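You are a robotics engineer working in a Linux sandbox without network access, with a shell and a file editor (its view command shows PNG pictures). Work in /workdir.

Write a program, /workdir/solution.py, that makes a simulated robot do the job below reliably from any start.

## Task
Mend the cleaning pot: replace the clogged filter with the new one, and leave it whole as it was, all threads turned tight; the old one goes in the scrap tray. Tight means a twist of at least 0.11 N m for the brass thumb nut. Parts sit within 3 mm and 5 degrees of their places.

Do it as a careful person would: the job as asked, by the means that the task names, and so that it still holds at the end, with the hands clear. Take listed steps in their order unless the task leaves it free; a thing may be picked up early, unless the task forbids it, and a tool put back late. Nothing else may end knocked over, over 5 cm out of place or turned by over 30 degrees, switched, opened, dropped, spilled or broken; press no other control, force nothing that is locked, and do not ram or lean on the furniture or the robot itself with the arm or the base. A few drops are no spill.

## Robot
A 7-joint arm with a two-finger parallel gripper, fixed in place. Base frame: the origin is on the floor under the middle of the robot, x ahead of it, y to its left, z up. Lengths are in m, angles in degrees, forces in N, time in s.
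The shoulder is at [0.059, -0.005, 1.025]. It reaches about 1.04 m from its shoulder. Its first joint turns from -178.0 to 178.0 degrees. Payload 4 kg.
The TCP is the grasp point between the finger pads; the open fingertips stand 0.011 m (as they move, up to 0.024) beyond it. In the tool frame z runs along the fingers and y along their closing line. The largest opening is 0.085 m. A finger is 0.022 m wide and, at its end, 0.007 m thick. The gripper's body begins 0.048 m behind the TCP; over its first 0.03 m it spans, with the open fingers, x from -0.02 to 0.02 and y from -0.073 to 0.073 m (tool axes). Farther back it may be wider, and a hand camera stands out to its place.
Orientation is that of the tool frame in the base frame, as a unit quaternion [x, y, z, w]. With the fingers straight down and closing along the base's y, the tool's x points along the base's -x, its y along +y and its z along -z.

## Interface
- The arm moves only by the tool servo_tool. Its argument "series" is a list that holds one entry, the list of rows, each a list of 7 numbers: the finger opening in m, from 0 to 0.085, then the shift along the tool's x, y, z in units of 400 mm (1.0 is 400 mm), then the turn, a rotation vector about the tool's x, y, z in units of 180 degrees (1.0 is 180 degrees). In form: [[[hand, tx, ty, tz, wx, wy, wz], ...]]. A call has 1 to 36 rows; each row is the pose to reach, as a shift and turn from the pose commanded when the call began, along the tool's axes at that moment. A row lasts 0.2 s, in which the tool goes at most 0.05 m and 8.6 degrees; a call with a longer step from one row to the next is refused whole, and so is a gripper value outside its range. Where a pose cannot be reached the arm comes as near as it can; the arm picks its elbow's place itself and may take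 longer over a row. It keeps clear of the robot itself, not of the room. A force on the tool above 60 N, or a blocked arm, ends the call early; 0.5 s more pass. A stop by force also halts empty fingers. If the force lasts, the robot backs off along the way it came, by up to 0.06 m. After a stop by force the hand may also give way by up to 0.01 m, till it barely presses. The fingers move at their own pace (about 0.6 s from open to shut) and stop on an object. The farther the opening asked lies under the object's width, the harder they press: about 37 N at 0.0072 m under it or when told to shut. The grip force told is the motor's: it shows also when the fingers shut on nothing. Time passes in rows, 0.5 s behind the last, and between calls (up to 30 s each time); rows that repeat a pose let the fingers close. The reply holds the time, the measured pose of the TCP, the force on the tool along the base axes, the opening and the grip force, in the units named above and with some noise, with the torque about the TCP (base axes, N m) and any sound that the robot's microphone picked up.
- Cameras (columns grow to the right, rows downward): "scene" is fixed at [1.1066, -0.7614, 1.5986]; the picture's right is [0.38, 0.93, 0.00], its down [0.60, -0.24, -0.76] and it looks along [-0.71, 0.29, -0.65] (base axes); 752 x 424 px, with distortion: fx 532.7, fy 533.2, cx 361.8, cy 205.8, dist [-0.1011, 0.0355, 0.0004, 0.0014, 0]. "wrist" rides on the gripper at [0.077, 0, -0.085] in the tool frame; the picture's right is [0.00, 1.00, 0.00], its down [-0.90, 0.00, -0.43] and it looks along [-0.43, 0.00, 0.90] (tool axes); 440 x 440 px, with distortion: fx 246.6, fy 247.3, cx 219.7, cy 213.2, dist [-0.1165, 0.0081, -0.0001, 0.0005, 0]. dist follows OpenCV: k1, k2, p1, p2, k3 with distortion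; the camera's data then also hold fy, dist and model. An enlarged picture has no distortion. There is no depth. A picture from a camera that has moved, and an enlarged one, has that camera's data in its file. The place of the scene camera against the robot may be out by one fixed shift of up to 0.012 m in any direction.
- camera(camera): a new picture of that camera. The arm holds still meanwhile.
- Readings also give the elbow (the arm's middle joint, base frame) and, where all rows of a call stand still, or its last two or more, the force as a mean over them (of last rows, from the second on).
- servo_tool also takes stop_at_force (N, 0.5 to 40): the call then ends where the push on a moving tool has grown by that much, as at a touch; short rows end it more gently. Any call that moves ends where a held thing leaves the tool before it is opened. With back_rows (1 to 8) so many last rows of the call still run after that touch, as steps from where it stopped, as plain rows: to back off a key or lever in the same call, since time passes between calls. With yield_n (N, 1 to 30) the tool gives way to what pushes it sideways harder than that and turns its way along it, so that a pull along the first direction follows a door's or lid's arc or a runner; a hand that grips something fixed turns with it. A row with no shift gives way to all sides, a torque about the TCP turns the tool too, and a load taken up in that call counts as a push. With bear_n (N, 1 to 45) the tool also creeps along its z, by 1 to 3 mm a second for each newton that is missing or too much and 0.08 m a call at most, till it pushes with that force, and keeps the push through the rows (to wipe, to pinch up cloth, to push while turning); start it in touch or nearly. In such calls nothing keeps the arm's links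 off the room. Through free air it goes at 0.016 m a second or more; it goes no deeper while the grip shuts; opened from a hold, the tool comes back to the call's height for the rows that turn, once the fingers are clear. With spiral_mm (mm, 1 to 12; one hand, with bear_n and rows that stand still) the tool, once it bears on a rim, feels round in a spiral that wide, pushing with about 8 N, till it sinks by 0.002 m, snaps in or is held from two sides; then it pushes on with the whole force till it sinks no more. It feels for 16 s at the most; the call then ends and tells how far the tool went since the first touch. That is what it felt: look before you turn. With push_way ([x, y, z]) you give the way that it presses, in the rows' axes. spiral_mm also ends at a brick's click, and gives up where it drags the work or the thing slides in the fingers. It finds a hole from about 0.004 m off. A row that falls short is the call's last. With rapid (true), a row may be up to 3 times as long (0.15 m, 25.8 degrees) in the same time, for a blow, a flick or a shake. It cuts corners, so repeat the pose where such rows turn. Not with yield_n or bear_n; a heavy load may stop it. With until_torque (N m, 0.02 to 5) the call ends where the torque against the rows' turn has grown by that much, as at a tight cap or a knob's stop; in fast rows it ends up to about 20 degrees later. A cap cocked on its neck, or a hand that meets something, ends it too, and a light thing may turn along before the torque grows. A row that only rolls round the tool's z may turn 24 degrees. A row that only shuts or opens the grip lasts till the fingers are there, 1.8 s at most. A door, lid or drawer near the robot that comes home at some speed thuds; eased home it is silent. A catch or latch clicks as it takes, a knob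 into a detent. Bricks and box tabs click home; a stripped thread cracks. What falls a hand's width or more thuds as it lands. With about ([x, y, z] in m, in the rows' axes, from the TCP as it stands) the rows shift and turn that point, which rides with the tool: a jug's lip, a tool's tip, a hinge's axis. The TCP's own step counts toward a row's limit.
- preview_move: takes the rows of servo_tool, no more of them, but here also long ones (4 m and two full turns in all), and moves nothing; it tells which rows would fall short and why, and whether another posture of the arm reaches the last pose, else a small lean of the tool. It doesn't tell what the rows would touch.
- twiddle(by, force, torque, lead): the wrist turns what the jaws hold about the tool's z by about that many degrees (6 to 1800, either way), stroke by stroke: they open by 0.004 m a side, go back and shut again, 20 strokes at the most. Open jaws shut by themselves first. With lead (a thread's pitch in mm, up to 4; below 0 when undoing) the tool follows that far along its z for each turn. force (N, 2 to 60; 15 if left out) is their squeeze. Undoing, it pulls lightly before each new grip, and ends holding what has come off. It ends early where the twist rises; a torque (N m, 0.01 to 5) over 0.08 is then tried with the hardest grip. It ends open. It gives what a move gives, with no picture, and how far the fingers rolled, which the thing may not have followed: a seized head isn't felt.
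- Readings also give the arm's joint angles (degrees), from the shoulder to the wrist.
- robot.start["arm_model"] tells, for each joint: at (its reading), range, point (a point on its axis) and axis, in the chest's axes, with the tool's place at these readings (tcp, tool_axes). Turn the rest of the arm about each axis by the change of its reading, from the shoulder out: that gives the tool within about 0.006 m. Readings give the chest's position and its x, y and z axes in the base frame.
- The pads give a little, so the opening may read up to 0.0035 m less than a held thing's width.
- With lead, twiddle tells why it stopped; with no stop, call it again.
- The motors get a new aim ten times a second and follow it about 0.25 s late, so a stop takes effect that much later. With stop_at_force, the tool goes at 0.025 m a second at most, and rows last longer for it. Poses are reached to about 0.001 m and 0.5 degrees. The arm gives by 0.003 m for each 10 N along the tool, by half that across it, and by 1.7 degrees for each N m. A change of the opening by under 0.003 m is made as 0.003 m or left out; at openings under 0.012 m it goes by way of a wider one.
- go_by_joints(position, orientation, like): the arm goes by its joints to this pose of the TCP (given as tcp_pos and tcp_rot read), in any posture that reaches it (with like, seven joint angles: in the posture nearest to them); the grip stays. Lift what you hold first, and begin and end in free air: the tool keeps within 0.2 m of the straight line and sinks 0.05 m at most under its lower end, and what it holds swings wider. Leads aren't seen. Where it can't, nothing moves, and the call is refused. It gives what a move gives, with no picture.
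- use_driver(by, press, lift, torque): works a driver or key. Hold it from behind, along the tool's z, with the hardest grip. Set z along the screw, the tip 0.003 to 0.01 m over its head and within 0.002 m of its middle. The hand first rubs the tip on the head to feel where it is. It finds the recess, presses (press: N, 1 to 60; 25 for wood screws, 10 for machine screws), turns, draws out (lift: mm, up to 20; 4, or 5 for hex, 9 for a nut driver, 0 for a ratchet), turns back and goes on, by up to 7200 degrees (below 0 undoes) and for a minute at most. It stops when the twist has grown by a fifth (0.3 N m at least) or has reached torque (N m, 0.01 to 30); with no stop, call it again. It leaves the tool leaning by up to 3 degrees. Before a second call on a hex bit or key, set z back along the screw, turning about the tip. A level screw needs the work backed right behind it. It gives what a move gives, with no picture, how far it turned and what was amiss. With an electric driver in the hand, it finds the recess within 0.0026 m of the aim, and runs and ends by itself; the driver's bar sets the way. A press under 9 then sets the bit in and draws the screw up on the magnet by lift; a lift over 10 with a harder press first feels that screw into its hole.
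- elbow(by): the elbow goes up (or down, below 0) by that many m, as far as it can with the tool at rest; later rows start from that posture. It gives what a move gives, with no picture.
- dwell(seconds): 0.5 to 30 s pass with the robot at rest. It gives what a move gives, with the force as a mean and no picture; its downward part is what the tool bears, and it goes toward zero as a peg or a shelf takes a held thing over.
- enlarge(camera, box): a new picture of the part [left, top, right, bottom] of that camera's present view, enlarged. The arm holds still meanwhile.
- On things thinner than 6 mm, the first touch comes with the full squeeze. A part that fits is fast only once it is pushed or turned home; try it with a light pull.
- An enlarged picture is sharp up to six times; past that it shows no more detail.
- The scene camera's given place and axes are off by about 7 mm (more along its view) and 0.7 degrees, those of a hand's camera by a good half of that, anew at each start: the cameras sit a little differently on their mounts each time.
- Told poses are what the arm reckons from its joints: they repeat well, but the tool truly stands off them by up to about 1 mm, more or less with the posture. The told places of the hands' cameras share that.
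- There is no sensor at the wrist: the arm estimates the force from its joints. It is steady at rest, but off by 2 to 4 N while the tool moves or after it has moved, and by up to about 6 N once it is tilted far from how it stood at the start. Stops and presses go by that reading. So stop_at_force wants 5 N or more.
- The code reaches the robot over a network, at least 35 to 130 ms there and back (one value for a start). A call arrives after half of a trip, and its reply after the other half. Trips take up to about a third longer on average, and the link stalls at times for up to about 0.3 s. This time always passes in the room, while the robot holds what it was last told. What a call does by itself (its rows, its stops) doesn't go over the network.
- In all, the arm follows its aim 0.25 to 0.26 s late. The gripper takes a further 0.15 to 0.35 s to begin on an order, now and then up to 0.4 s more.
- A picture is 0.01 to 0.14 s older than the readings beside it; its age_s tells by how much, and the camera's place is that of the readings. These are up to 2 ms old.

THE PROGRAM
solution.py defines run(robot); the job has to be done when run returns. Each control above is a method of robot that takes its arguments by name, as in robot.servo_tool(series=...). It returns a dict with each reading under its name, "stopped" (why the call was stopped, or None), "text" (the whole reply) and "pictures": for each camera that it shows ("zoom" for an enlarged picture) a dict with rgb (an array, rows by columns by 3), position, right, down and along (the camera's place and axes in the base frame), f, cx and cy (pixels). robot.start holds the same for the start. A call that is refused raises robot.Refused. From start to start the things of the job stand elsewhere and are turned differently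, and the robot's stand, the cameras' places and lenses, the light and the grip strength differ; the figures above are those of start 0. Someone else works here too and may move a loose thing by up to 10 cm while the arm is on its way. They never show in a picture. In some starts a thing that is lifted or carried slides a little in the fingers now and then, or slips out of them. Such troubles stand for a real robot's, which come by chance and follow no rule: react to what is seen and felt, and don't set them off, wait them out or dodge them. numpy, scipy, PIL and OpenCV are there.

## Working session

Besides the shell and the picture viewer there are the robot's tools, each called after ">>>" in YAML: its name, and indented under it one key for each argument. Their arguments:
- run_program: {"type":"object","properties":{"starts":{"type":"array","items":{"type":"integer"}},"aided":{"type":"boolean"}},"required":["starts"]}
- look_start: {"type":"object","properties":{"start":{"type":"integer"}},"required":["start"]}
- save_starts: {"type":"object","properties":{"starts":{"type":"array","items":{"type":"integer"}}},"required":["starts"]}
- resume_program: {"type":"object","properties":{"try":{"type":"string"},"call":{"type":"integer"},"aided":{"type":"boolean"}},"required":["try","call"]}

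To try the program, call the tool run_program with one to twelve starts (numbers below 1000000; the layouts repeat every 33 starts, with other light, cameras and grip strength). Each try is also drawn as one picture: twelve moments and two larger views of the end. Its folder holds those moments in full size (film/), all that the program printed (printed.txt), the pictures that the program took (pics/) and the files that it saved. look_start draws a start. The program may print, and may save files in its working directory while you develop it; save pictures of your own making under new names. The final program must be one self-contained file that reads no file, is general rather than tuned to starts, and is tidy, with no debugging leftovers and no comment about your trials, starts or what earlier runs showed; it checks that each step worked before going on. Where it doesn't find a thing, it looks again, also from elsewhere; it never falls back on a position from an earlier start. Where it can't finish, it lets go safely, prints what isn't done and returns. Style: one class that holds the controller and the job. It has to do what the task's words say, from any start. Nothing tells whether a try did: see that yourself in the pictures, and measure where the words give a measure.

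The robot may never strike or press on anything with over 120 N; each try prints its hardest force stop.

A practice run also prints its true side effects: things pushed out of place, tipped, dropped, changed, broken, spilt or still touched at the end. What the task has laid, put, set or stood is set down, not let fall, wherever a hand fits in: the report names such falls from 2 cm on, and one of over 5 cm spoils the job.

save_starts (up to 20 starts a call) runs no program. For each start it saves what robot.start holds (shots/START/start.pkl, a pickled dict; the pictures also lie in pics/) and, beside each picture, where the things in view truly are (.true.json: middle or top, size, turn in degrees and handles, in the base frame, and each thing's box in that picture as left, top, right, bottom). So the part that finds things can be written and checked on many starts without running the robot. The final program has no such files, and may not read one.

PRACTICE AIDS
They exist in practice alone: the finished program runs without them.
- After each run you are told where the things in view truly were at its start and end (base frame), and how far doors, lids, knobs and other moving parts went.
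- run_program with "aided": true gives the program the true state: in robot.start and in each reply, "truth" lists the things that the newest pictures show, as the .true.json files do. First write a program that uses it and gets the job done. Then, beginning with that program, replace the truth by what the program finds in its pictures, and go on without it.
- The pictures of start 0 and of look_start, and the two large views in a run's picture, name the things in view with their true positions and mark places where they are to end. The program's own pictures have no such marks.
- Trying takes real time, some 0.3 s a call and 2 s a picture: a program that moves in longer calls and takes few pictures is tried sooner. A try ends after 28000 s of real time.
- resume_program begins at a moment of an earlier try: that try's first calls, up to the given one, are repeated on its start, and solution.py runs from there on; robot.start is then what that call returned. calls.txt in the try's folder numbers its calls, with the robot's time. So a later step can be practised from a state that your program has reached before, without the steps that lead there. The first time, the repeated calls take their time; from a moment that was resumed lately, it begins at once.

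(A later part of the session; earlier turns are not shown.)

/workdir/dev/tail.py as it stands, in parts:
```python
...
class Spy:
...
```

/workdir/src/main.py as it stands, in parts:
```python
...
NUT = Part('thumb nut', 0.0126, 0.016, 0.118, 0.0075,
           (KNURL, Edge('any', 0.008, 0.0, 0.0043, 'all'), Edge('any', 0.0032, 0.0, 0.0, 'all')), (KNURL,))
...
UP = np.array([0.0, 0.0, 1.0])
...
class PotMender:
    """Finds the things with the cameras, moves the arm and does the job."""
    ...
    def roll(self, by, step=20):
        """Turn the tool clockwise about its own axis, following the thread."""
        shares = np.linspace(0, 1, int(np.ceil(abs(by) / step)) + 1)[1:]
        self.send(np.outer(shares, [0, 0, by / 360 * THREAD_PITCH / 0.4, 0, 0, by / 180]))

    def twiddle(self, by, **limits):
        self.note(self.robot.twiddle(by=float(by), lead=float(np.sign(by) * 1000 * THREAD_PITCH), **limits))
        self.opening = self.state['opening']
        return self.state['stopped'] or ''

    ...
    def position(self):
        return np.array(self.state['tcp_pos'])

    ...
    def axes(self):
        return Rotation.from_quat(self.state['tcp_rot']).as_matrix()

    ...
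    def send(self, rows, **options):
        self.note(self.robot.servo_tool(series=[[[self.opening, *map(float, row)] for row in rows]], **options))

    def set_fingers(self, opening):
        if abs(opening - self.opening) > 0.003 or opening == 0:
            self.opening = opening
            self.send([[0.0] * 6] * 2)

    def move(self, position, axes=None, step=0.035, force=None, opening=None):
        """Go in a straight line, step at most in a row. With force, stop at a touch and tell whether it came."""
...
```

View /workdir/pics/s4.png

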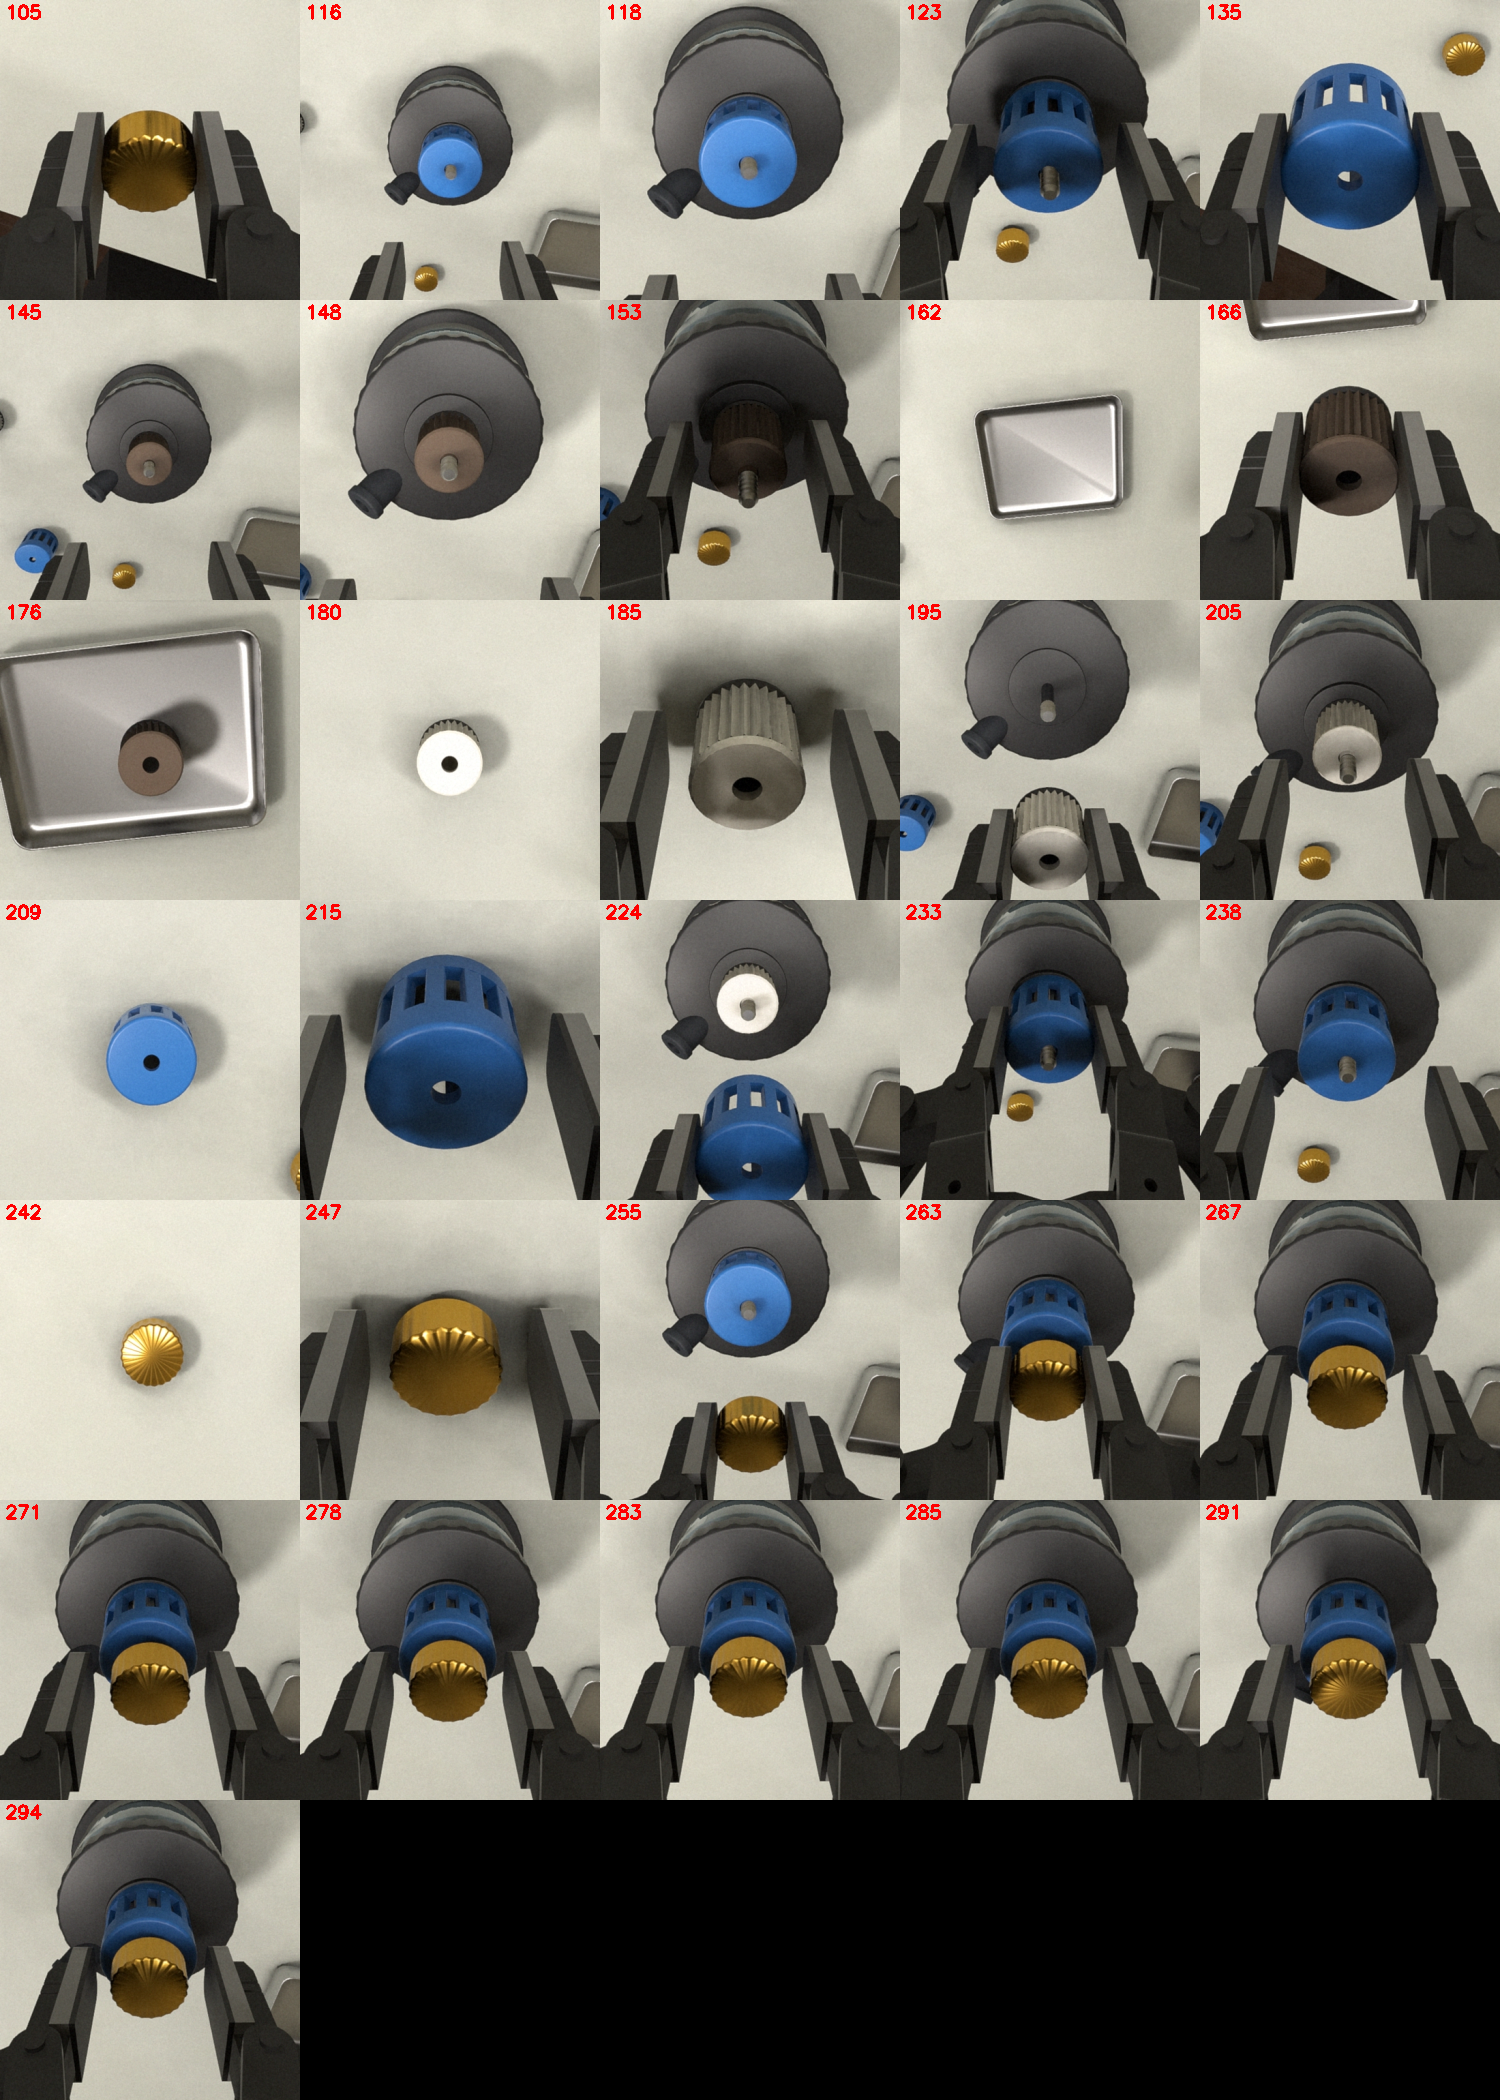

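```bash
cd /workdir && cat dev/exp5.py; ls dev; sed -n 66,92p runs/030_start59/calls.txt | tr '\n' ';'; echo; for r in runs/029_start*; do echo $r; awk '/STEP take the thumb/{f=1} /STEP take the guard/{f=0} f' $r/log.txt | grep -E "twiddle|roll|gap|lifts" | cut -c1-150 | tail -9; done
```

```text
def rel(m):
    m.robot.camera(camera='wrist')
    T = {t['name']: t for t in m.robot.truth}
    n, p = T['brass thumb nut'], T['cleaning pot']
    r = (p['yaw'] - n['yaw'])
    if not hasattr(m, 'r0'): m.r0 = r
    return 'past %.0f pot %.0f' % ((r - m.r0 + 180) % 360 - 180, p['yaw'])
def restore(m, mount, pot):
    m.mount = np.array(mount); m.pot = np.array(pot); m.table = pot[2]; m.fitted = [NEW, GUARD, NUT]
def heard(m): return [l for l in m.state['text'].split('\n') if 'heard' in l]
def job(m):
    restore(m, MOUNT, POT)
    m.p('X begin', rel(m), m.state['text'])
    for k in range(5):
        m.centre_on_nut(0)
        m.set_fingers(0.0)
        m.p('X shut', rel(m), m.state['grip_force'])
        m.move(m.position - 0.002 * UP)
        PotMender.roll(m, 16, step=2)
        m.p('X rolled', rel(m), heard(m))
        m.set_fingers(m.gape(NUT))
        m.centre_on_nut(0)
        r = PotMender.twiddle(m, 12, torque=TIGHT); m.p('X tw12', r, m.state.get('fingers rolled'), rel(m), heard(m))
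        m.centre_on_nut(0)
        r = PotMender.twiddle(m, 140, torque=SNUG); m.p('X tw140', r, m.state.get('fingers rolled'), rel(m), heard(m))
_Spy = Spy.__init__
def spy_init(self, robot):
    _Spy(self, robot)
    if 'wrist' not in self.start.get('pictures', {}) or 'arm_model' not in self.start:
        s = dict(self.start)
        s['pictures'] = {c: robot.camera(camera=c)['pictures'][c] for c in ('scene', 'wrist')}
        s.setdefault('arm_model', {'point': [[0.059, -0.005, -0.1], [0.059, -0.005, 0.0]]})
        self.start = s
Spy.__init__ = spy_init
base.py
c0.py
cal.pkl
ds.pkl
ds.py
e1.py
e10.py
e11.py
e2.py
e3.py
e4.py
e5.py
e6.py
e7.py
e8.py
e9.py
ev.py
ev.txt
exp1.py
exp2.py
exp3.py
exp4.py
exp5.py
exp6.py
geo.py
lib.py
lsheet.py
main_015.py
main_020.py
main_022.py
main_029.py
mkres.py
pl.py
sheet.py
show.py
st.py
t0.py
t1.py
t2.py
t3.py
tail.py
v0.py
v1.py
v2.py
v3.py
66 213.7 s dwell;67 213.7 s enlarge;68 274.2 s twiddle;69 275.4 s dwell;70 275.4 s enlarge;71 280.5 s servo_tool;72 281.6 s servo_tool;73 282.6 s dwell;74 282.7 s enlarge;75 284.6 s servo_tool;76 288.0 s servo_tool;77 291.9 s servo_tool;78 293.2 s servo_tool;79 294.3 s dwell;80 294.3 s enlarge;81 295.7 s servo_tool;82 296.5 s servo_tool;83 297.4 s servo_tool;84 297.5 s camera;85 302.5 s servo_tool;86 303.4 s servo_tool;87 303.5 s camera;88 304.6 s dwell;89 304.6 s enlarge;90 305.4 s servo_tool;91 307.2 s servo_tool;92 309.3 s servo_tool;
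runs/029_start39
 135.3   twiddle -720 None -720.0 [0.2788, -0.545, 0.8861] j7 52.7 
 145.9   gap 1.60 [0.4, -1.3, 0.1] []
 205.9   twiddle -720 None -720.0 [0.2794, -0.5452, 0.8874] j7 57.9 
 214.6   gap 3.92 [0.7, -0.5, -0.3] []
 261.3   twiddle -639.2639674192985 None -639.0 [0.2794, -0.5455, 0.8906] j7 147.7 
 275.3   gap 5.51 [-0.6, -0.5, 0.4] []
 279.2   roll -150 -150.1 None j7 -2.5 F [0.8, 0.3, -0.1] T [0.24, -0.14, 0.05] 
 282.4   roll -150 -150.3 None j7 141.5 F [0.4, -0.1, -0.3] T [0.27, -0.12, 0.05] 
 285.1   fit 24 lifts_off<unscrew<take<put_aside d [0.33 0.47 0.4 ] q 0.65
runs/029_start40
 136.3   twiddle -720 None -720.0 [0.1704, -0.5957, 0.8879] j7 55.4 
 147.5   gap 1.84 [-0.2, 1.8, -1.2] []
 207.2   twiddle -720 None -720.0 [0.1709, -0.5954, 0.8895] j7 60.3 
 218.8   gap 3.85 [-0.2, 0.1, -1.3] []
 278.0   twiddle -665.7658670554007 None -666.0 [0.1709, -0.5957, 0.8917] j7 13.5 
 287.0   gap 5.90 [0.4, 0.8, -1.5] []
 290.9   roll -150 -150.6 None j7 0.1 F [1.0, -0.2, -1.6] T [-0.05, -0.16, -0.16] 
 294.1   roll -150 -149.6 None j7 144.6 F [2.2, 2.1, -0.3] T [0.0, 0.16, -0.05] 
 296.6   fit 25 lifts_off<unscrew<take<put_aside d [-0.23 -0.44 -0.2 ] q 0.66
runs/029_start41
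 133.1   twiddle -720 None -720.0 [0.291, -0.6442, 0.8872] j7 57.4 
 141.5   gap 1.66 [-0.4, -2.1, 2.2] []
 201.5   twiddle -720 None -720.0 [0.2915, -0.6442, 0.8883] j7 59.7 
 210.1   gap 3.49 [0.1, -1.6, 1.8] []
 270.4   twiddle -720 None -720.0 [0.2911, -0.6442, 0.8906] j7 59.5 
 281.3   gap 5.59 [-1.5, -0.5, 1.9] []
 285.9   roll -150 -150.1 None j7 18.8 F [-1.2, -2.5, 1.0] T [0.25, 0.01, 0.26] 
 289.1   roll -150 -150.0 None j7 162.7 F [-2.8, -3.4, 1.9] T [0.0, -0.13, 0.13] 
 291.6   fit 24 lifts_off<unscrew<take<put_aside d [ 0.09 -0.05  0.19] q 0.64
runs/029_start42
 133.1   twiddle -720 None -720.0 [0.3275, -0.6162, 0.8889] j7 59.5 
 141.2   gap 2.25 [-0.1, -1.3, -0.1] []
 201.3   twiddle -720 None -720.0 [0.3274, -0.6161, 0.8888] j7 59.5 
 212.5   gap 3.85 [0.6, -1.5, 0.7] []
 271.5   twiddle -666.5625044723939 None -667.0 [0.3276, -0.6156, 0.8901] j7 9.8 
 277.6   gap 5.55 [0.1, -1.3, 0.9] []
 282.1   roll -150 -149.9 None j7 15.6 F [-0.4, -0.9, 0.0] T [0.05, 0.05, 0.1] 
 285.3   roll -150 -149.9 None j7 159.4 F [1.4, -1.8, 0.1] T [0.25, 0.2, 0.01] 
 287.7   fit 24 lifts_off<unscrew<take<put_aside d [ 0.33 -0.07  0.05] q 0.62
runs/029_start43
 131.3   twiddle -720 None -720.0 [0.3288, -0.4449, 0.8872] j7 52.1 
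 142.3   gap 2.09 [0.6, 1.1, -0.9] []
 201.9   twiddle -720 None -720.0 [0.3286, -0.445, 0.8888] j7 56.7 
 213.2   gap 3.89 [0.5, 0.6, -0.5] []
 259.5   twiddle -653.06087514795 None -653.0 [0.329, -0.4443, 0.8901] j7 155.2 
 271.7   gap 5.45 [-0.4, 0.8, -0.6] []
 276.0   roll -150 -149.9 None j7 -8.9 F [0.1, 2.0, -0.4] T [-0.11, -0.12, -0.05] 
 279.0   roll -150 -150.3 None j7 131.3 F [-0.3, 2.4, 1.9] T [-0.26, -0.15, 0.06] 
 281.4   fit 24 lifts_off<unscrew<take<put_aside d [ 0.13 -0.27  0.47] q 0.64
runs/029_start44
 146.6   twiddle -720 None -720.0 [0.2461, -0.6015, 0.8857] j7 57.7 
 157.4   gap 1.62 [1.6, -0.3, 0.4] []
 217.8   twiddle -720 None -720.0 [0.2467, -0.6013, 0.8871] j7 59.6 
 227.0   gap 3.52 [0.0, -0.9, 2.0] []
 287.3   twiddle -720 None -720.0 [0.247, -0.6015, 0.8896] j7 60.6 
 295.6   gap 5.64 [0.1, -0.7, -0.4] []
 299.7   roll -150 -150.1 None j7 2.4 F [4.3, -0.8, 1.0] T [-0.03, 0.4, -0.1] 
 302.9   roll -150 -149.9 None j7 148.6 F [1.7, -1.2, 0.4] T [0.11, 0.04, 0.1] 
 305.4   fit 28 lifts_off<unscrew<take<put_aside d [ 0.55 -0.57 -0.54] q 0.63
runs/029_start45
 139.4   twiddle -720 None -720.0 [0.162, -0.4176, 0.886] j7 58.9 
 150.9   gap 1.65 [0.3, -0.6, 1.7] []
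 209.9   twiddle -720 None -720.0 [0.1616, -0.4175, 0.8883] j7 60.6 
 222.0   gap 3.88 [-0.2, -0.6, 1.2] []
 267.9   twiddle -654.968213584381 None -655.0 [0.1625, -0.4176, 0.8916] j7 161.6 
 282.4   gap 5.63 [-0.8, -0.1, 0.9] []
 286.3   roll -150 -150.4 None j7 -7.4 F [2.7, 0.5, 1.5] T [0.02, 0.08, 0.02] 
 289.2   roll -150 -150.2 None j7 121.2 F [0.8, 2.8, 1.3] T [0.04, -0.21, 0.16] 
 291.8   fit 25 lifts_off<unscrew<take<put_aside d [-0.22  1.03  0.15] q 0.70
runs/029_start46
 134.2   twiddle -720 None -720.0 [0.2848, -0.5352, 0.8881] j7 52.7 
 145.3   gap 2.17 [-2.3, -1.3, -1.3] []
 205.4   twiddle -720 None -720.0 [0.2844, -0.5355, 0.8897] j7 58.4 
 218.2   gap 4.06 [-2.4, -1.8, -1.4] []
 263.3   twiddle -588.862696295322 None -589.0 [0.2843, -0.5356, 0.8905] j7 102.4 
 273.1   gap 5.68 [-2.4, -2.0, -0.1] []
 277.0   roll -150 -150.6 None j7 -3.0 F [1.8, -0.8, -1.1] T [0.14, -0.42, 0.02] 
 280.1   roll -150 -149.9 None j7 140.2 F [0.3, 1.1, -0.8] T [0.26, -0.39, 0.09] 
 282.5   fit 25 lifts_off<unscrew<take<put_aside d [-0.27 -0.06 -0.04] q 0.67
runs/029_start47
 135.7   twiddle -720 None -720.0 [0.2941, -0.556, 0.8867] j7 57.3 
 146.2   gap 2.09 [1.3, -1.6, -0.7] []
 206.0   twiddle -720 None -720.0 [0.2949, -0.5561, 0.8883] j7 59.5 
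 215.0   gap 4.00 [2.1, -0.1, 0.4] []
 260.7   twiddle -611.0638544194642 None -611.0 [0.2945, -0.5558, 0.8902] j7 122.9 
 273.3   gap 5.54 [2.4, -1.5, -0.8] []
 277.1   roll -150 -150.4 None j7 -1.0 F [4.8, 1.8, 0.5] T [0.04, 0.29, 0.02] 
 280.3   roll -150 -149.7 None j7 143.6 F [3.6, 3.9, -1.3] T [0.06, 0.44, -0.01] 
 282.7   fit 24 lifts_off<unscrew<take<put_aside d [ 0.27  0.02 -0.64] q 0.66
runs/029_start48
 135.6   twiddle -720 None -720.0 [0.3933, -0.4976, 0.8867] j7 53.7 
 145.6   gap 1.89 [-1.3, -1.8, 0.7] []
 205.7   twiddle -720 None -720.0 [0.3942, -0.4972, 0.8893] j7 57.6 
 215.2   gap 3.94 [1.2, -1.4, 0.1] []
 261.2   twiddle -633.7806153066113 None -634.0 [0.3938, -0.4978, 0.8902] j7 142.0 
 275.4   gap 5.45 [-0.5, -0.5, -0.1] []
 279.4   roll -150 -150.0 None j7 -2.4 F [0.5, -2.0, 2.0] T [0.05, 0.09, 0.04] 
 282.7   roll -150 -150.1 None j7 142.8 F [0.8, -0.6, -1.2] T [0.07, 0.09, -0.03] 
 285.1   fit 24 lifts_off<unscrew<take<put_aside d [-0.07  0.07  0.55] q 0.66
runs/029_start49
  71.8   gap -0.19 [1.4, 0.7, 0.6] []
 131.6   twiddle -720 None -720.0 [0.1969, -0.4938, 0.8866] j7 59.1 
 142.5   gap 1.76 [1.0, 0.4, -0.3] []
 203.4   twiddle -720 None -720.0 [0.1968, -0.4941, 0.89] j7 59.5 
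 214.3   gap 3.46 [2.3, 1.0, -0.8] []
 271.5   twiddle -720 it has come off its thread and is still held -720.0 [0.1977, -0.4937, 0.8954] j7 59.5 
runs/029_start50
 145.5   twiddle -720 None -720.0 [0.3087, -0.5453, 0.8866] j7 53.4 
 156.3   gap 1.82 [0.4, -0.8, 0.3] []
 216.0   twiddle -720 None -720.0 [0.308, -0.5454, 0.8891] j7 59.0 
 225.4   gap 3.90 [2.2, -0.6, 0.4] []
 271.9   twiddle -646.691320129444 None -647.0 [0.3086, -0.5452, 0.8901] j7 153.9 
 285.6   gap 5.55 [-0.3, 1.7, -1.0] []
 290.0   roll -150 -150.1 None j7 -1.6 F [0.6, 1.1, -0.2] T [-0.15, 0.04, -0.07] 
 293.2   roll -150 -149.9 None j7 142.7 F [1.1, -3.0, -1.0] T [-0.12, 0.08, -0.25] 
 295.6   fit 28 lifts_off<unscrew<take<put_aside d [-0.09  0.08  0.08] q 0.67
```

```bash
cd /workdir && cat > dev/exp7.py <<'EOF'
def tr(m):
    m.robot.camera(camera='wrist')
    T = {t['name']: t for t in m.robot.truth}
    n, p = T.get('brass thumb nut'), T.get('cleaning pot')
    f = lambda t: t and (t['centre'], t['yaw'], t['tilt'])
    d = (np.array(n['centre']) - m.position) @ m.axes * 1000 if n else None
    return 'nut %s pot %s intool %s' % (f(n), f(p), d)
def rd(m):
    s = m.state
    return 'tcp %s lean %.1f F %s T %s open %.4f grip %.0f' % (s['tcp_pos'], np.degrees(np.arccos(-m.axes[2, 2])), s['force'], s['ft_torque'], s['opening'], s['grip_force'])
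_Spy = Spy.__init__
def spy_init(self, robot):
    _Spy(self, robot)
    if 'wrist' not in self.start.get('pictures', {}) or 'scene' not in self.start.get('pictures', {}) or 'arm_model' not in self.start:
        s = dict(self.start)
        s['pictures'] = {c: robot.camera(camera=c)['pictures'][c] for c in ('scene', 'wrist')}
        s.setdefault('arm_model', {'point': [[0.059, -0.005, -0.1], [0.059, -0.005, 0.0]]})
        self.start = s
Spy.__init__ = spy_init
_run = run
def run(robot):
    _run(robot); print(''.join(l for l in open('log.txt') if ' X ' in l or 'Error' in l or 'File' in l))
EOF
cat > /tmp/j.py <<'EOF'
def job(m):
    m.p('X begin', m.state['text'].replace('\n', ' | '))
    m.p('X', tr(m), rd(m))
    r = PotMender.twiddle(m, -200, force=15); m.p('X', m.state['text'].replace('\n', ' | '))
    m.p('X', tr(m), rd(m))
EOF
cat src/main.py dev/tail.py dev/exp7.py /tmp/j.py > solution.py
```

```text
(no output)
```

>>> resume_program:
  try: "030_start51"
  call: 78
  aided: true

```text
start 51: the program ran to its end; ended at 307 s after 5 calls; force stops 0; side effects: filter nut is still touched; picture: runs/031_start51/film.png
truly, at the start (base frame, m): cleaning pot middle [0.195, -0.684, 0.803], turned 166.0 degrees; new filter middle [0.375, -0.62, 0.753], turned -79.0 degrees; blue filter guard middle [0.192, -0.683, 0.843], turned 166.0 degrees; brass thumb nut middle [0.192, -0.683, 0.866], turned 166.0 degrees; scrap tray top [0.065, -0.638, 0.744], turned 180.0 degrees
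truly, at the end (base frame, m): cleaning pot middle [0.193, -0.68, 0.803], turned -104.0 degrees; new filter middle [0.375, -0.62, 0.753], turned -79.0 degrees; blue filter guard middle [0.192, -0.683, 0.843], turned -103.0 degrees; brass thumb nut middle [0.191, -0.683, 0.877], turned -99.0 degrees; scrap tray middle [0.065, -0.638, 0.749], turned 180.0 degrees
 288.9 X begin clock: 288.9 | tcp_pos: [0.1931, -0.6828, 0.89] | tcp_rot: [0.165, 0.986, 0.002, -0.003] | force: [2.1, 0.6, -0.7] | ft_torque: [-0.05, 0.32, -0.1] | opening: 0.0404 | grip_force: 0.1 | joint angles: [-74.8, 65.6, 21.9, 25.1, -19.6, 91.2, -115.1] | elbow: [0.1551, -0.3719, 1.197] | joints allow a turn about the tool's z of: [60.0, -300.0] | chest position: [0.0001, -0.0, 1.0248] | chest axes: [[1.0, 0.0, 0.0], [0.0, 1.0, 0.0], [0.0, 0.0, 1.0]]
 288.9 X nut ([0.193, -0.683, 0.872], 169.0, 0) pot ([0.196, -0.684, 0.803], 166.0, 0) intool [-0.09 -0.27 18.  ] tcp [0.1931, -0.6828, 0.89] lean 0.4 F [2.1, 0.6, -0.7] T [-0.05, 0.32, -0.1] open 0.0404 grip 0
 306.4 X clock: 306.4 | tcp_pos: [0.1926, -0.6832, 0.8942] | tcp_rot: [1.0, -0.003, -0.001, 0.005] | force: [0.9, -1.1, -1.9] | ft_torque: [0.26, 0.19, -0.16] | opening: 0.026 | grip_force: 22.8 | joint angles: [-79.5, 64.4, -2.3, 26.3, 2.3, 88.9, 78.1] | elbow: [0.1239, -0.3739, 1.2071] | chest position: [0.0001, -0.0, 1.0248] | chest axes: [[1.0, 0.0, 0.0], [0.0, 1.0, 0.0], [0.0, 0.0, 1.0]] | fingers rolled: -200.0 | strokes: 3 | stopped: it has come off its thread and is still held
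 306.4 X nut ([0.191, -0.683, 0.877], -99.0, 0) pot ([0.193, -0.68, 0.803], -104.0, 0) intool [-1.57 -0.36 17.2 ] tcp [0.1926, -0.6832, 0.8942] lean 0.6 F [0.9, -1.1, -1.9] T [0.26, 0.19, -0.16] open 0.0260 grip 23
```

```bash
cd /workdir && cat > /tmp/j.py <<'EOF'
def job(m):
    m.p('X', tr(m), rd(m))
    m.set_fingers(2 * NUT.radius - 0.004)
    m.p('X shut', tr(m), rd(m))
    for k in range(10):
        PotMender.roll(m, -15); m.p('X roll', tr(m), rd(m), [l for l in m.state['text'].split('\n') if 'heard' in l])
    for k in range(5):
        m.move(m.position + 0.0015 * UP); m.p('X up', tr(m), rd(m))
EOF
cat src/main.py dev/tail.py dev/exp7.py /tmp/j.py > solution.py
```

```text
(no output)
```

>>> resume_program:
  try: "030_start51"
  call: 78
  aided: true

```text
start 51: the program ran to its end; ended at 304 s after 35 calls; force stops 0; side effects: filter nut is still touched; picture: runs/032_start51/film.png
truly, at the start (base frame, m): cleaning pot middle [0.195, -0.684, 0.803], turned 166.0 degrees; new filter middle [0.375, -0.62, 0.753], turned -79.0 degrees; blue filter guard middle [0.192, -0.683, 0.843], turned 166.0 degrees; brass thumb nut middle [0.192, -0.683, 0.866], turned 166.0 degrees; scrap tray top [0.065, -0.638, 0.744], turned 180.0 degrees
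truly, at the end (base frame, m): cleaning pot middle [0.198, -0.685, 0.803], turned 170.0 degrees; new filter middle [0.375, -0.62, 0.753], turned -79.0 degrees; blue filter guard middle [0.195, -0.684, 0.843], turned 170.0 degrees; brass thumb nut middle [0.194, -0.683, 0.879], turned 175.0 degrees; scrap tray middle [0.065, -0.638, 0.749], turned 180.0 degrees
 0.3 F [0.4, 0.8, -1.3] T [-0.01, -0.03, -0.06] open 0.0260 grip 11 []
 295.2 X roll nut ([0.193, -0.683, 0.872], 171.0, 0) pot ([0.196, -0.684, 0.803], 166.0, 0) intool [-0.01 -0.18 17.3 ] tcp [0.193, -0.6829, 0.8893] lean 0.5 F [0.6, -0.8, -1.8] T [0.14, -0.05, -0.08] open 0.0260 grip 12 []
 296.1 X roll nut ([0.193, -0.683, 0.872], 171.0, 0) pot ([0.196, -0.684, 0.803], 166.0, 0) intool [ 0.3  -0.39 17.3 ] tcp [0.1928, -0.6825, 0.8893] lean 0.4 F [0.0, -1.1, -0.3] T [-0.34, 0.18, -0.06] open 0.0260 grip 10 []
 297.0 X roll nut ([0.193, -0.683, 0.872], 171.0, 0) pot ([0.196, -0.684, 0.804], 166.0, 0) intool [ 0.8  -0.33 17.39] tcp [0.1928, -0.6823, 0.8894] lean 0.5 F [-1.9, 2.7, 0.0] T [-0.16, 0.01, 0.0] open 0.0260 grip 12 []
 297.9 X roll nut ([0.193, -0.684, 0.872], 172.0, 0) pot ([0.196, -0.684, 0.803], 167.0, 0) intool [ 1.24 -0.29 17.4 ] tcp [0.1926, -0.6828, 0.8894] lean 0.4 F [-1.6, -0.1, -2.1] T [0.07, 0.13, -0.21] open 0.0256 grip 10 []
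 298.9 X roll nut ([0.193, -0.684, 0.872], 172.0, 0) pot ([0.196, -0.684, 0.803], 167.0, 0) intool [ 1.23 -0.04 17.3 ] tcp [0.1926, -0.6829, 0.8893] lean 0.6 F [-1.9, -2.0, -0.8] T [0.09, 0.16, 0.1] open 0.0264 grip 12 []
 299.8 X roll nut ([0.194, -0.684, 0.872], 175.0, 0) pot ([0.198, -0.685, 0.804], 170.0, 0) intool [ 0.94  0.26 17.6 ] tcp [0.1937, -0.6831, 0.8896] lean 0.4 F [-1.2, -4.8, -2.0] T [0.35, 0.1, -0.04] open 0.0256 grip 10 []
 300.6 X up nut ([0.194, -0.684, 0.872], 175.0, 0) pot ([0.198, -0.685, 0.804], 170.0, 0) intool [ 1.01  0.43 17.7 ] tcp [0.1938, -0.6829, 0.8897] lean 0.5 F [-1.4, -4.8, -3.6] T [0.35, 0.02, 0.03] open 0.0256 grip 10
 301.4 X up nut ([0.194, -0.683, 0.875], 175.0, 0) pot ([0.198, -0.685, 0.803], 170.0, 0) intool [ 0.93 -0.46 17.59] tcp [0.1932, -0.6826, 0.8926] lean 0.5 F [0.3, -1.4, -1.5] T [0.08, 0.02, 0.02] open 0.0256 grip 11
 302.3 X up nut ([0.194, -0.683, 0.877], 175.0, 0) pot ([0.198, -0.685, 0.803], 170.0, 0) intool [ 0.69  0.26 17.5 ] tcp [0.1939, -0.6823, 0.8945] lean 0.5 F [1.7, -0.3, -1.3] T [-0.09, 0.25, -0.05] open 0.0256 grip 10
 303.1 X up nut ([0.194, -0.683, 0.878], 175.0, 0) pot ([0.198, -0.685, 0.803], 170.0, 0) intool [ 0.91 -0.12 17.19] tcp [0.1935, -0.6824, 0.8952] lean 0.6 F [1.6, -0.1, -0.6] T [-0.14, 0.25, -0.07] open 0.0256 grip 10
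 303.9 X up nut ([0.194, -0.683, 0.879], 175.0, 0) pot ([0.198, -0.685, 0.803], 170.0, 0) intool [ 0.74 -0.1  17.7 ] tcp [0.1936, -0.6825, 0.8967] lean 0.5 F [1.6, 0.1, -1.0] T [-0.17, 0.25, -0.04] open 0.0256 grip 10
```

```bash
cd /workdir; cut -c1-230 runs/032_start51/log.txt; for r in runs/029_start*; do awk '/STEP take the thumb/{f=1} /STEP take the guard/{f=0} f' $r/log.txt | grep -E "twiddle" | awk -v r=$r '{s+=$3} END {print r, s}'; done
```

```text
 288.9 X nut ([0.193, -0.683, 0.872], 169.0, 0) pot ([0.196, -0.684, 0.803], 166.0, 0) intool [-0.09 -0.27 18.  ] tcp [0.1931, -0.6828, 0.89] lean 0.4 F [2.1, 0.6, -0.7] T [-0.05, 0.32, -0.1] open 0.0404 grip 0
 290.5 X shut nut ([0.193, -0.683, 0.872], 169.0, 0) pot ([0.196, -0.684, 0.803], 166.0, 0) intool [-0.04  0.07 17.8 ] tcp [0.193, -0.6831, 0.8898] lean 0.3 F [1.7, 0.6, -0.5] T [-0.1, 0.27, -0.14] open 0.0260 grip 11
 291.4 X roll nut ([0.193, -0.683, 0.872], 171.0, 0) pot ([0.196, -0.684, 0.803], 166.0, 0) intool [-0.55 -0.17 17.4 ] tcp [0.1926, -0.6828, 0.8894] lean 0.5 F [2.0, -3.0, -0.7] T [0.11, 0.33, -0.16] open 0.0260 grip 12 []
 292.5 X roll nut ([0.193, -0.683, 0.872], 171.0, 0) pot ([0.196, -0.684, 0.803], 166.0, 0) intool [-0.4  -0.27 17.4 ] tcp [0.1927, -0.6828, 0.8894] lean 0.5 F [-0.2, -1.0, -1.0] T [0.09, 0.2, -0.22] open 0.0260 grip 10 []
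 293.4 X roll nut ([0.193, -0.683, 0.872], 171.0, 0) pot ([0.196, -0.684, 0.803], 166.0, 0) intool [-0.12 -0.31 17.4 ] tcp [0.1928, -0.6828, 0.8894] lean 0.2 F [0.0, -1.5, 0.8] T [-0.03, 0.03, 0.06] open 0.0260 grip 12 []
 294.3 X roll nut ([0.193, -0.683, 0.872], 171.0, 0) pot ([0.196, -0.684, 0.803], 166.0, 0) intool [ 0.51 -0.1  17.4 ] tcp [0.1934, -0.6826, 0.8894] lean 0.3 F [0.4, 0.8, -1.3] T [-0.01, -0.03, -0.06] open 0.0260 grip 11 []
 295.2 X roll nut ([0.193, -0.683, 0.872], 171.0, 0) pot ([0.196, -0.684, 0.803], 166.0, 0) intool [-0.01 -0.18 17.3 ] tcp [0.193, -0.6829, 0.8893] lean 0.5 F [0.6, -0.8, -1.8] T [0.14, -0.05, -0.08] open 0.0260 grip 12 []
 296.1 X roll nut ([0.193, -0.683, 0.872], 171.0, 0) pot ([0.196, -0.684, 0.803], 166.0, 0) intool [ 0.3  -0.39 17.3 ] tcp [0.1928, -0.6825, 0.8893] lean 0.4 F [0.0, -1.1, -0.3] T [-0.34, 0.18, -0.06] open 0.0260 grip 10 []
 297.0 X roll nut ([0.193, -0.683, 0.872], 171.0, 0) pot ([0.196, -0.684, 0.804], 166.0, 0) intool [ 0.8  -0.33 17.39] tcp [0.1928, -0.6823, 0.8894] lean 0.5 F [-1.9, 2.7, 0.0] T [-0.16, 0.01, 0.0] open 0.0260 grip 12 []
 297.9 X roll nut ([0.193, -0.684, 0.872], 172.0, 0) pot ([0.196, -0.684, 0.803], 167.0, 0) intool [ 1.24 -0.29 17.4 ] tcp [0.1926, -0.6828, 0.8894] lean 0.4 F [-1.6, -0.1, -2.1] T [0.07, 0.13, -0.21] open 0.0256 grip 10 []
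 298.9 X roll nut ([0.193, -0.684, 0.872], 172.0, 0) pot ([0.196, -0.684, 0.803], 167.0, 0) intool [ 1.23 -0.04 17.3 ] tcp [0.1926, -0.6829, 0.8893] lean 0.6 F [-1.9, -2.0, -0.8] T [0.09, 0.16, 0.1] open 0.0264 grip 12 []
 299.8 X roll nut ([0.194, -0.684, 0.872], 175.0, 0) pot ([0.198, -0.685, 0.804], 170.0, 0) intool [ 0.94  0.26 17.6 ] tcp [0.1937, -0.6831, 0.8896] lean 0.4 F [-1.2, -4.8, -2.0] T [0.35, 0.1, -0.04] open 0.0256 grip 10 []
 300.6 X up nut ([0.194, -0.684, 0.872], 175.0, 0) pot ([0.198, -0.685, 0.804], 170.0, 0) intool [ 1.01  0.43 17.7 ] tcp [0.1938, -0.6829, 0.8897] lean 0.5 F [-1.4, -4.8, -3.6] T [0.35, 0.02, 0.03] open 0.0256 grip 10
 301.4 X up nut ([0.194, -0.683, 0.875], 175.0, 0) pot ([0.198, -0.685, 0.803], 170.0, 0) intool [ 0.93 -0.46 17.59] tcp [0.1932, -0.6826, 0.8926] lean 0.5 F [0.3, -1.4, -1.5] T [0.08, 0.02, 0.02] open 0.0256 grip 11
 302.3 X up nut ([0.194, -0.683, 0.877], 175.0, 0) pot ([0.198, -0.685, 0.803], 170.0, 0) intool [ 0.69  0.26 17.5 ] tcp [0.1939, -0.6823, 0.8945] lean 0.5 F [1.7, -0.3, -1.3] T [-0.09, 0.25, -0.05] open 0.0256 grip 10
 303.1 X up nut ([0.194, -0.683, 0.878], 175.0, 0) pot ([0.198, -0.685, 0.803], 170.0, 0) intool [ 0.91 -0.12 17.19] tcp [0.1935, -0.6824, 0.8952] lean 0.6 F [1.6, -0.1, -0.6] T [-0.14, 0.25, -0.07] open 0.0256 grip 10
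 303.9 X up nut ([0.194, -0.683, 0.879], 175.0, 0) pot ([0.198, -0.685, 0.803], 170.0, 0) intool [ 0.74 -0.1  17.7 ] tcp [0.1936, -0.6825, 0.8967] lean 0.5 F [1.6, 0.1, -1.0] T [-0.17, 0.25, -0.04] open 0.0256 grip 10
runs/029_start39 -2079.26
runs/029_start40 -2105.77
runs/029_start41 -2160
runs/029_start42 -2106.56
runs/029_start43 -2093.06
runs/029_start44 -2160
runs/029_start45 -2094.97
runs/029_start46 -2028.86
runs/029_start47 -2051.06
runs/029_start48 -2073.78
runs/029_start49 -2160
runs/029_start50 -2086.69
```

```bash
cd /workdir && cat > /tmp/j.py <<'EOF'
def job(m):
    m.p('X', tr(m), rd(m))
    z0 = m.position
    m.set_fingers(2 * NUT.radius - 0.004)
    PotMender.roll(m, 55); m.p('X back', tr(m), rd(m))
    for k in range(8):
        p = m.position
        m.move(p + 0.002 * UP, step=0.002); m.p('X  up2', tr(m), rd(m))
        m.move(p + 0.005 * UP, step=0.002); m.p('X  up5', tr(m), rd(m))
        T = {t['name']: t for t in m.robot.truth}
        if T['brass thumb nut']['centre'][2] - T['cleaning pot']['centre'][2] > 0.0712: break
        m.move(p, step=0.002)
        PotMender.roll(m, -12); m.p('X roll', tr(m), rd(m))
EOF
cat src/main.py dev/tail.py dev/exp7.py /tmp/j.py > solution.py; sed -i 's/^    _run(robot); print.*/    _run(robot)/' dev/exp7.py
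```

```text
(no output)
```

>>> resume_program:
  try: "030_start51"
  call: 78
  aided: true

```text
start 51: the program ran to its end; ended at 315 s after 44 calls; force stops 0; side effects: filter nut is still touched; picture: runs/033_start51/film.png
truly, at the start (base frame, m): cleaning pot middle [0.195, -0.684, 0.803], turned 166.0 degrees; new filter middle [0.375, -0.62, 0.753], turned -79.0 degrees; blue filter guard middle [0.192, -0.683, 0.843], turned 166.0 degrees; brass thumb nut middle [0.192, -0.683, 0.866], turned 166.0 degrees; scrap tray top [0.065, -0.638, 0.744], turned 180.0 degrees
truly, at the end (base frame, m): cleaning pot middle [0.196, -0.685, 0.804], turned -151.0 degrees; new filter middle [0.375, -0.62, 0.753], turned -79.0 degrees; blue filter guard middle [0.194, -0.686, 0.844], turned -151.0 degrees; brass thumb nut middle [0.193, -0.686, 0.872], turned 177.0 degrees; scrap tray top [0.065, -0.638, 0.744], turned 180.0 degrees; scrap tray middle [0.065, -0.638, 0.749], turned 180.0 degrees
, 139.0, 0) pot ([0.196, -0.683, 0.804], -176.0, 0) intool [ 0.75 -0.09 17.61] tcp [0.1927, -0.6837, 0.8896] lean 0.8 F [0.4, -1.2, -10.6] T [0.05, 0.1, 0.14] open 0.0260 grip 11
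 302.7 X  up5 nut ([0.193, -0.684, 0.876], 139.0, 0) pot ([0.196, -0.683, 0.808], -176.0, 0) intool [-0.38  0.11 17.7 ] tcp [0.1928, -0.684, 0.8937] lean 0.8 F [0.4, 0.4, -13.0] T [-0.31, 0.14, -0.09] open 0.0260 grip 11
 304.5 X roll nut ([0.194, -0.685, 0.873], 151.0, 0) pot ([0.197, -0.684, 0.804], -167.0, 0) intool [ 0.22  0.85 17.11] tcp [0.1938, -0.686, 0.8901] lean 0.8 F [1.0, -2.8, -12.2] T [0.14, 0.16, 0.1] open 0.0260 grip 11
 305.5 X  up2 nut ([0.193, -0.685, 0.873], 151.0, 0) pot ([0.197, -0.684, 0.804], -167.0, 0) intool [ 0.95 -0.02 17.42] tcp [0.1939, -0.6858, 0.8904] lean 0.9 F [-0.9, -2.9, -12.4] T [0.21, -0.15, 0.09] open 0.0260 grip 11
 306.7 X  up5 nut ([0.192, -0.684, 0.873], 151.0, 1) pot ([0.196, -0.683, 0.805], -167.0, 1) intool [ 0.7  -0.12 17.92] tcp [0.1928, -0.6847, 0.8909] lean 1.3 F [-0.3, -2.7, -13.2] T [0.1, 0.05, 0.15] open 0.0260 grip 10
 308.3 X roll nut ([0.195, -0.686, 0.873], 163.0, 1) pot ([0.198, -0.684, 0.805], -161.0, 1) intool [-0.81 -0.06 17.79] tcp [0.1945, -0.686, 0.8908] lean 1.5 F [-0.6, -2.0, -11.4] T [0.22, -0.18, -0.1] open 0.0260 grip 11
 309.3 X  up2 nut ([0.193, -0.685, 0.872], 163.0, 0) pot ([0.197, -0.684, 0.804], -161.0, 0) intool [ 0.89 -0.39 18.22] tcp [0.1942, -0.6855, 0.8902] lean 1.6 F [0.0, -0.7, -12.1] T [-0.19, 0.13, 0.1] open 0.0260 grip 11
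 310.6 X  up5 nut ([0.193, -0.684, 0.872], 163.0, 0) pot ([0.197, -0.683, 0.804], -160.0, 0) intool [ 0.68  0.35 18.03] tcp [0.1937, -0.685, 0.89] lean 1.5 F [1.9, -2.5, -9.9] T [0.16, 0.3, -0.01] open 0.0260 grip 11
 312.1 X roll nut ([0.194, -0.685, 0.872], 176.0, 0) pot ([0.197, -0.684, 0.804], -152.0, 0) intool [ 0.43  0.2  18.12] tcp [0.1946, -0.6858, 0.8901] lean 1.7 F [0.4, 0.5, -11.3] T [-0.12, 0.14, -0.14] open 0.0260 grip 11
 313.2 X  up2 nut ([0.194, -0.685, 0.872], 176.0, 0) pot ([0.197, -0.684, 0.804], -152.0, 0) intool [ 1.08 -0.11 18.33] tcp [0.1953, -0.6857, 0.8903] lean 1.8 F [0.9, 1.9, -12.4] T [-0.27, 0.17, -0.09] open 0.0260 grip 10
  File "solution.py", line 1251, in run
  File "solution.py", line 1287, in job
  File "solution.py", line 1148, in move
    raise RuntimeError(f'the arm stopped short: {self.state["stopped"] or "out of reach"}')
RuntimeError: the arm stopped short: stopped in row 3: the arm was blocked; the commanded pose is now the measured one
```

```bash
cd /workdir && cut -c1-230 $(ls -d runs/* | tail -1)/log.txt
```

```text
 288.9 X nut ([0.193, -0.683, 0.872], 169.0, 0) pot ([0.196, -0.684, 0.803], 166.0, 0) intool [-0.09 -0.27 18.  ] tcp [0.1931, -0.6828, 0.89] lean 0.4 F [2.1, 0.6, -0.7] T [-0.05, 0.32, -0.1] open 0.0404 grip 0
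 291.9 X back nut ([0.193, -0.683, 0.872], 114.0, 0) pot ([0.196, -0.684, 0.803], 166.0, 0) intool [ 0.16  0.2  17.5 ] tcp [0.1929, -0.6832, 0.8895] lean 0.2 F [-1.3, -1.3, 0.0] T [0.06, -0.09, -0.09] open 0.0260 grip 11
 293.0 X  up2 nut ([0.193, -0.683, 0.872], 114.0, 0) pot ([0.196, -0.684, 0.803], 166.0, 0) intool [ 0.11  0.27 17.6 ] tcp [0.1928, -0.6832, 0.8896] lean 0.1 F [-0.8, -1.4, -3.8] T [0.05, -0.08, -0.09] open 0.0260 grip 11
 294.3 X  up5 nut ([0.194, -0.682, 0.873], 114.0, 0) pot ([0.197, -0.683, 0.805], 166.0, 0) intool [-0.01  0.79 17.2 ] tcp [0.1933, -0.6823, 0.8902] lean 0.4 F [-0.1, -0.2, -10.9] T [0.02, -0.08, 0.04] open 0.0260 grip 11
 295.9 X roll nut ([0.193, -0.684, 0.872], 126.0, 0) pot ([0.196, -0.684, 0.804], 175.0, 0) intool [-0.2  -0.02 17.9 ] tcp [0.193, -0.6839, 0.8899] lean 0.4 F [0.1, -0.2, -12.7] T [-0.15, 0.2, -0.01] open 0.0260 grip 10
 296.9 X  up2 nut ([0.193, -0.683, 0.874], 126.0, 0) pot ([0.196, -0.683, 0.806], 175.0, 0) intool [ 0.39  0.55 17.8 ] tcp [0.1928, -0.6837, 0.8918] lean 0.5 F [-0.2, -1.5, -13.4] T [0.05, 0.14, -0.02] open 0.0260 grip 11
 298.0 X  up5 nut ([0.193, -0.683, 0.875], 126.0, 0) pot ([0.196, -0.683, 0.807], 175.0, 0) intool [-0.06  0.21 18.3 ] tcp [0.1929, -0.6832, 0.8933] lean 0.6 F [-0.8, -1.1, -13.8] T [0.02, 0.13, -0.03] open 0.0260 grip 11
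 299.8 X roll nut ([0.193, -0.684, 0.873], 138.0, 0) pot ([0.196, -0.684, 0.804], -176.0, 0) intool [ 0.43  0.52 17.51] tcp [0.193, -0.6848, 0.8905] lean 0.6 F [0.7, -3.6, -12.7] T [0.54, 0.23, -0.05] open 0.0260 grip 11
 301.2 X  up2 nut ([0.192, -0.683, 0.872], 139.0, 0) pot ([0.196, -0.683, 0.804], -176.0, 0) intool [ 0.75 -0.09 17.61] tcp [0.1927, -0.6837, 0.8896] lean 0.8 F [0.4, -1.2, -10.6] T [0.05, 0.1, 0.14] open 0.0260 grip 11
 302.7 X  up5 nut ([0.193, -0.684, 0.876], 139.0, 0) pot ([0.196, -0.683, 0.808], -176.0, 0) intool [-0.38  0.11 17.7 ] tcp [0.1928, -0.684, 0.8937] lean 0.8 F [0.4, 0.4, -13.0] T [-0.31, 0.14, -0.09] open 0.0260 grip 11
 304.5 X roll nut ([0.194, -0.685, 0.873], 151.0, 0) pot ([0.197, -0.684, 0.804], -167.0, 0) intool [ 0.22  0.85 17.11] tcp [0.1938, -0.686, 0.8901] lean 0.8 F [1.0, -2.8, -12.2] T [0.14, 0.16, 0.1] open 0.0260 grip 11
 305.5 X  up2 nut ([0.193, -0.685, 0.873], 151.0, 0) pot ([0.197, -0.684, 0.804], -167.0, 0) intool [ 0.95 -0.02 17.42] tcp [0.1939, -0.6858, 0.8904] lean 0.9 F [-0.9, -2.9, -12.4] T [0.21, -0.15, 0.09] open 0.0260 grip 11
 306.7 X  up5 nut ([0.192, -0.684, 0.873], 151.0, 1) pot ([0.196, -0.683, 0.805], -167.0, 1) intool [ 0.7  -0.12 17.92] tcp [0.1928, -0.6847, 0.8909] lean 1.3 F [-0.3, -2.7, -13.2] T [0.1, 0.05, 0.15] open 0.0260 grip 10
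 308.3 X roll nut ([0.195, -0.686, 0.873], 163.0, 1) pot ([0.198, -0.684, 0.805], -161.0, 1) intool [-0.81 -0.06 17.79] tcp [0.1945, -0.686, 0.8908] lean 1.5 F [-0.6, -2.0, -11.4] T [0.22, -0.18, -0.1] open 0.0260 grip 11
 309.3 X  up2 nut ([0.193, -0.685, 0.872], 163.0, 0) pot ([0.197, -0.684, 0.804], -161.0, 0) intool [ 0.89 -0.39 18.22] tcp [0.1942, -0.6855, 0.8902] lean 1.6 F [0.0, -0.7, -12.1] T [-0.19, 0.13, 0.1] open 0.0260 grip 11
 310.6 X  up5 nut ([0.193, -0.684, 0.872], 163.0, 0) pot ([0.197, -0.683, 0.804], -160.0, 0) intool [ 0.68  0.35 18.03] tcp [0.1937, -0.685, 0.89] lean 1.5 F [1.9, -2.5, -9.9] T [0.16, 0.3, -0.01] open 0.0260 grip 11
 312.1 X roll nut ([0.194, -0.685, 0.872], 176.0, 0) pot ([0.197, -0.684, 0.804], -152.0, 0) intool [ 0.43  0.2  18.12] tcp [0.1946, -0.6858, 0.8901] lean 1.7 F [0.4, 0.5, -11.3] T [-0.12, 0.14, -0.14] open 0.0260 grip 11
 313.2 X  up2 nut ([0.194, -0.685, 0.872], 176.0, 0) pot ([0.197, -0.684, 0.804], -152.0, 0) intool [ 1.08 -0.11 18.33] tcp [0.1953, -0.6857, 0.8903] lean 1.8 F [0.9, 1.9, -12.4] T [-0.27, 0.17, -0.09] open 0.0260 grip 10
 314.9   stop move<job<run<run [0.194, -0.6862, 0.8907] [1.6, -0.6, -6.6] stopped in row 3: the arm was blocked; t []
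Traceback (most recent call last):
  File "solution.py", line 1251, in run
    try: job(m)
         ~~~^^^
  File "solution.py", line 1287, in job
    m.move(p + 0.005 * UP, step=0.002); m.p('X  up5', tr(m), rd(m))
    ~~~~~~^^^^^^^^^^^^^^^^^^^^^^^^^^^^
  File "solution.py", line 1148, in move
    raise RuntimeError(f'the arm stopped short: {self.state["stopped"] or "out of reach"}')
RuntimeError: the arm stopped short: stopped in row 3: the arm was blocked; the commanded pose is now the measured one
```

```bash
cd /workdir && cat > /tmp/j.py <<'EOF'
def up(m, d): m.send([[0, 0, -d / 0.4, 0, 0, 0]] * 3)
def job(m):
    m.p('X', tr(m), rd(m))
    z0 = m.position
    m.set_fingers(2 * NUT.radius - 0.004)
    m.p('X shut', tr(m), rd(m))
    for k in range(10):
        up(m, 0.0005); m.p('X  up', tr(m), rd(m), m.state.get('mean force'))
        if m.position[2] > z0[2] + 0.0015: break
EOF
cat src/main.py dev/tail.py dev/exp7.py /tmp/j.py > solution.py
```

```text
(no output)
```

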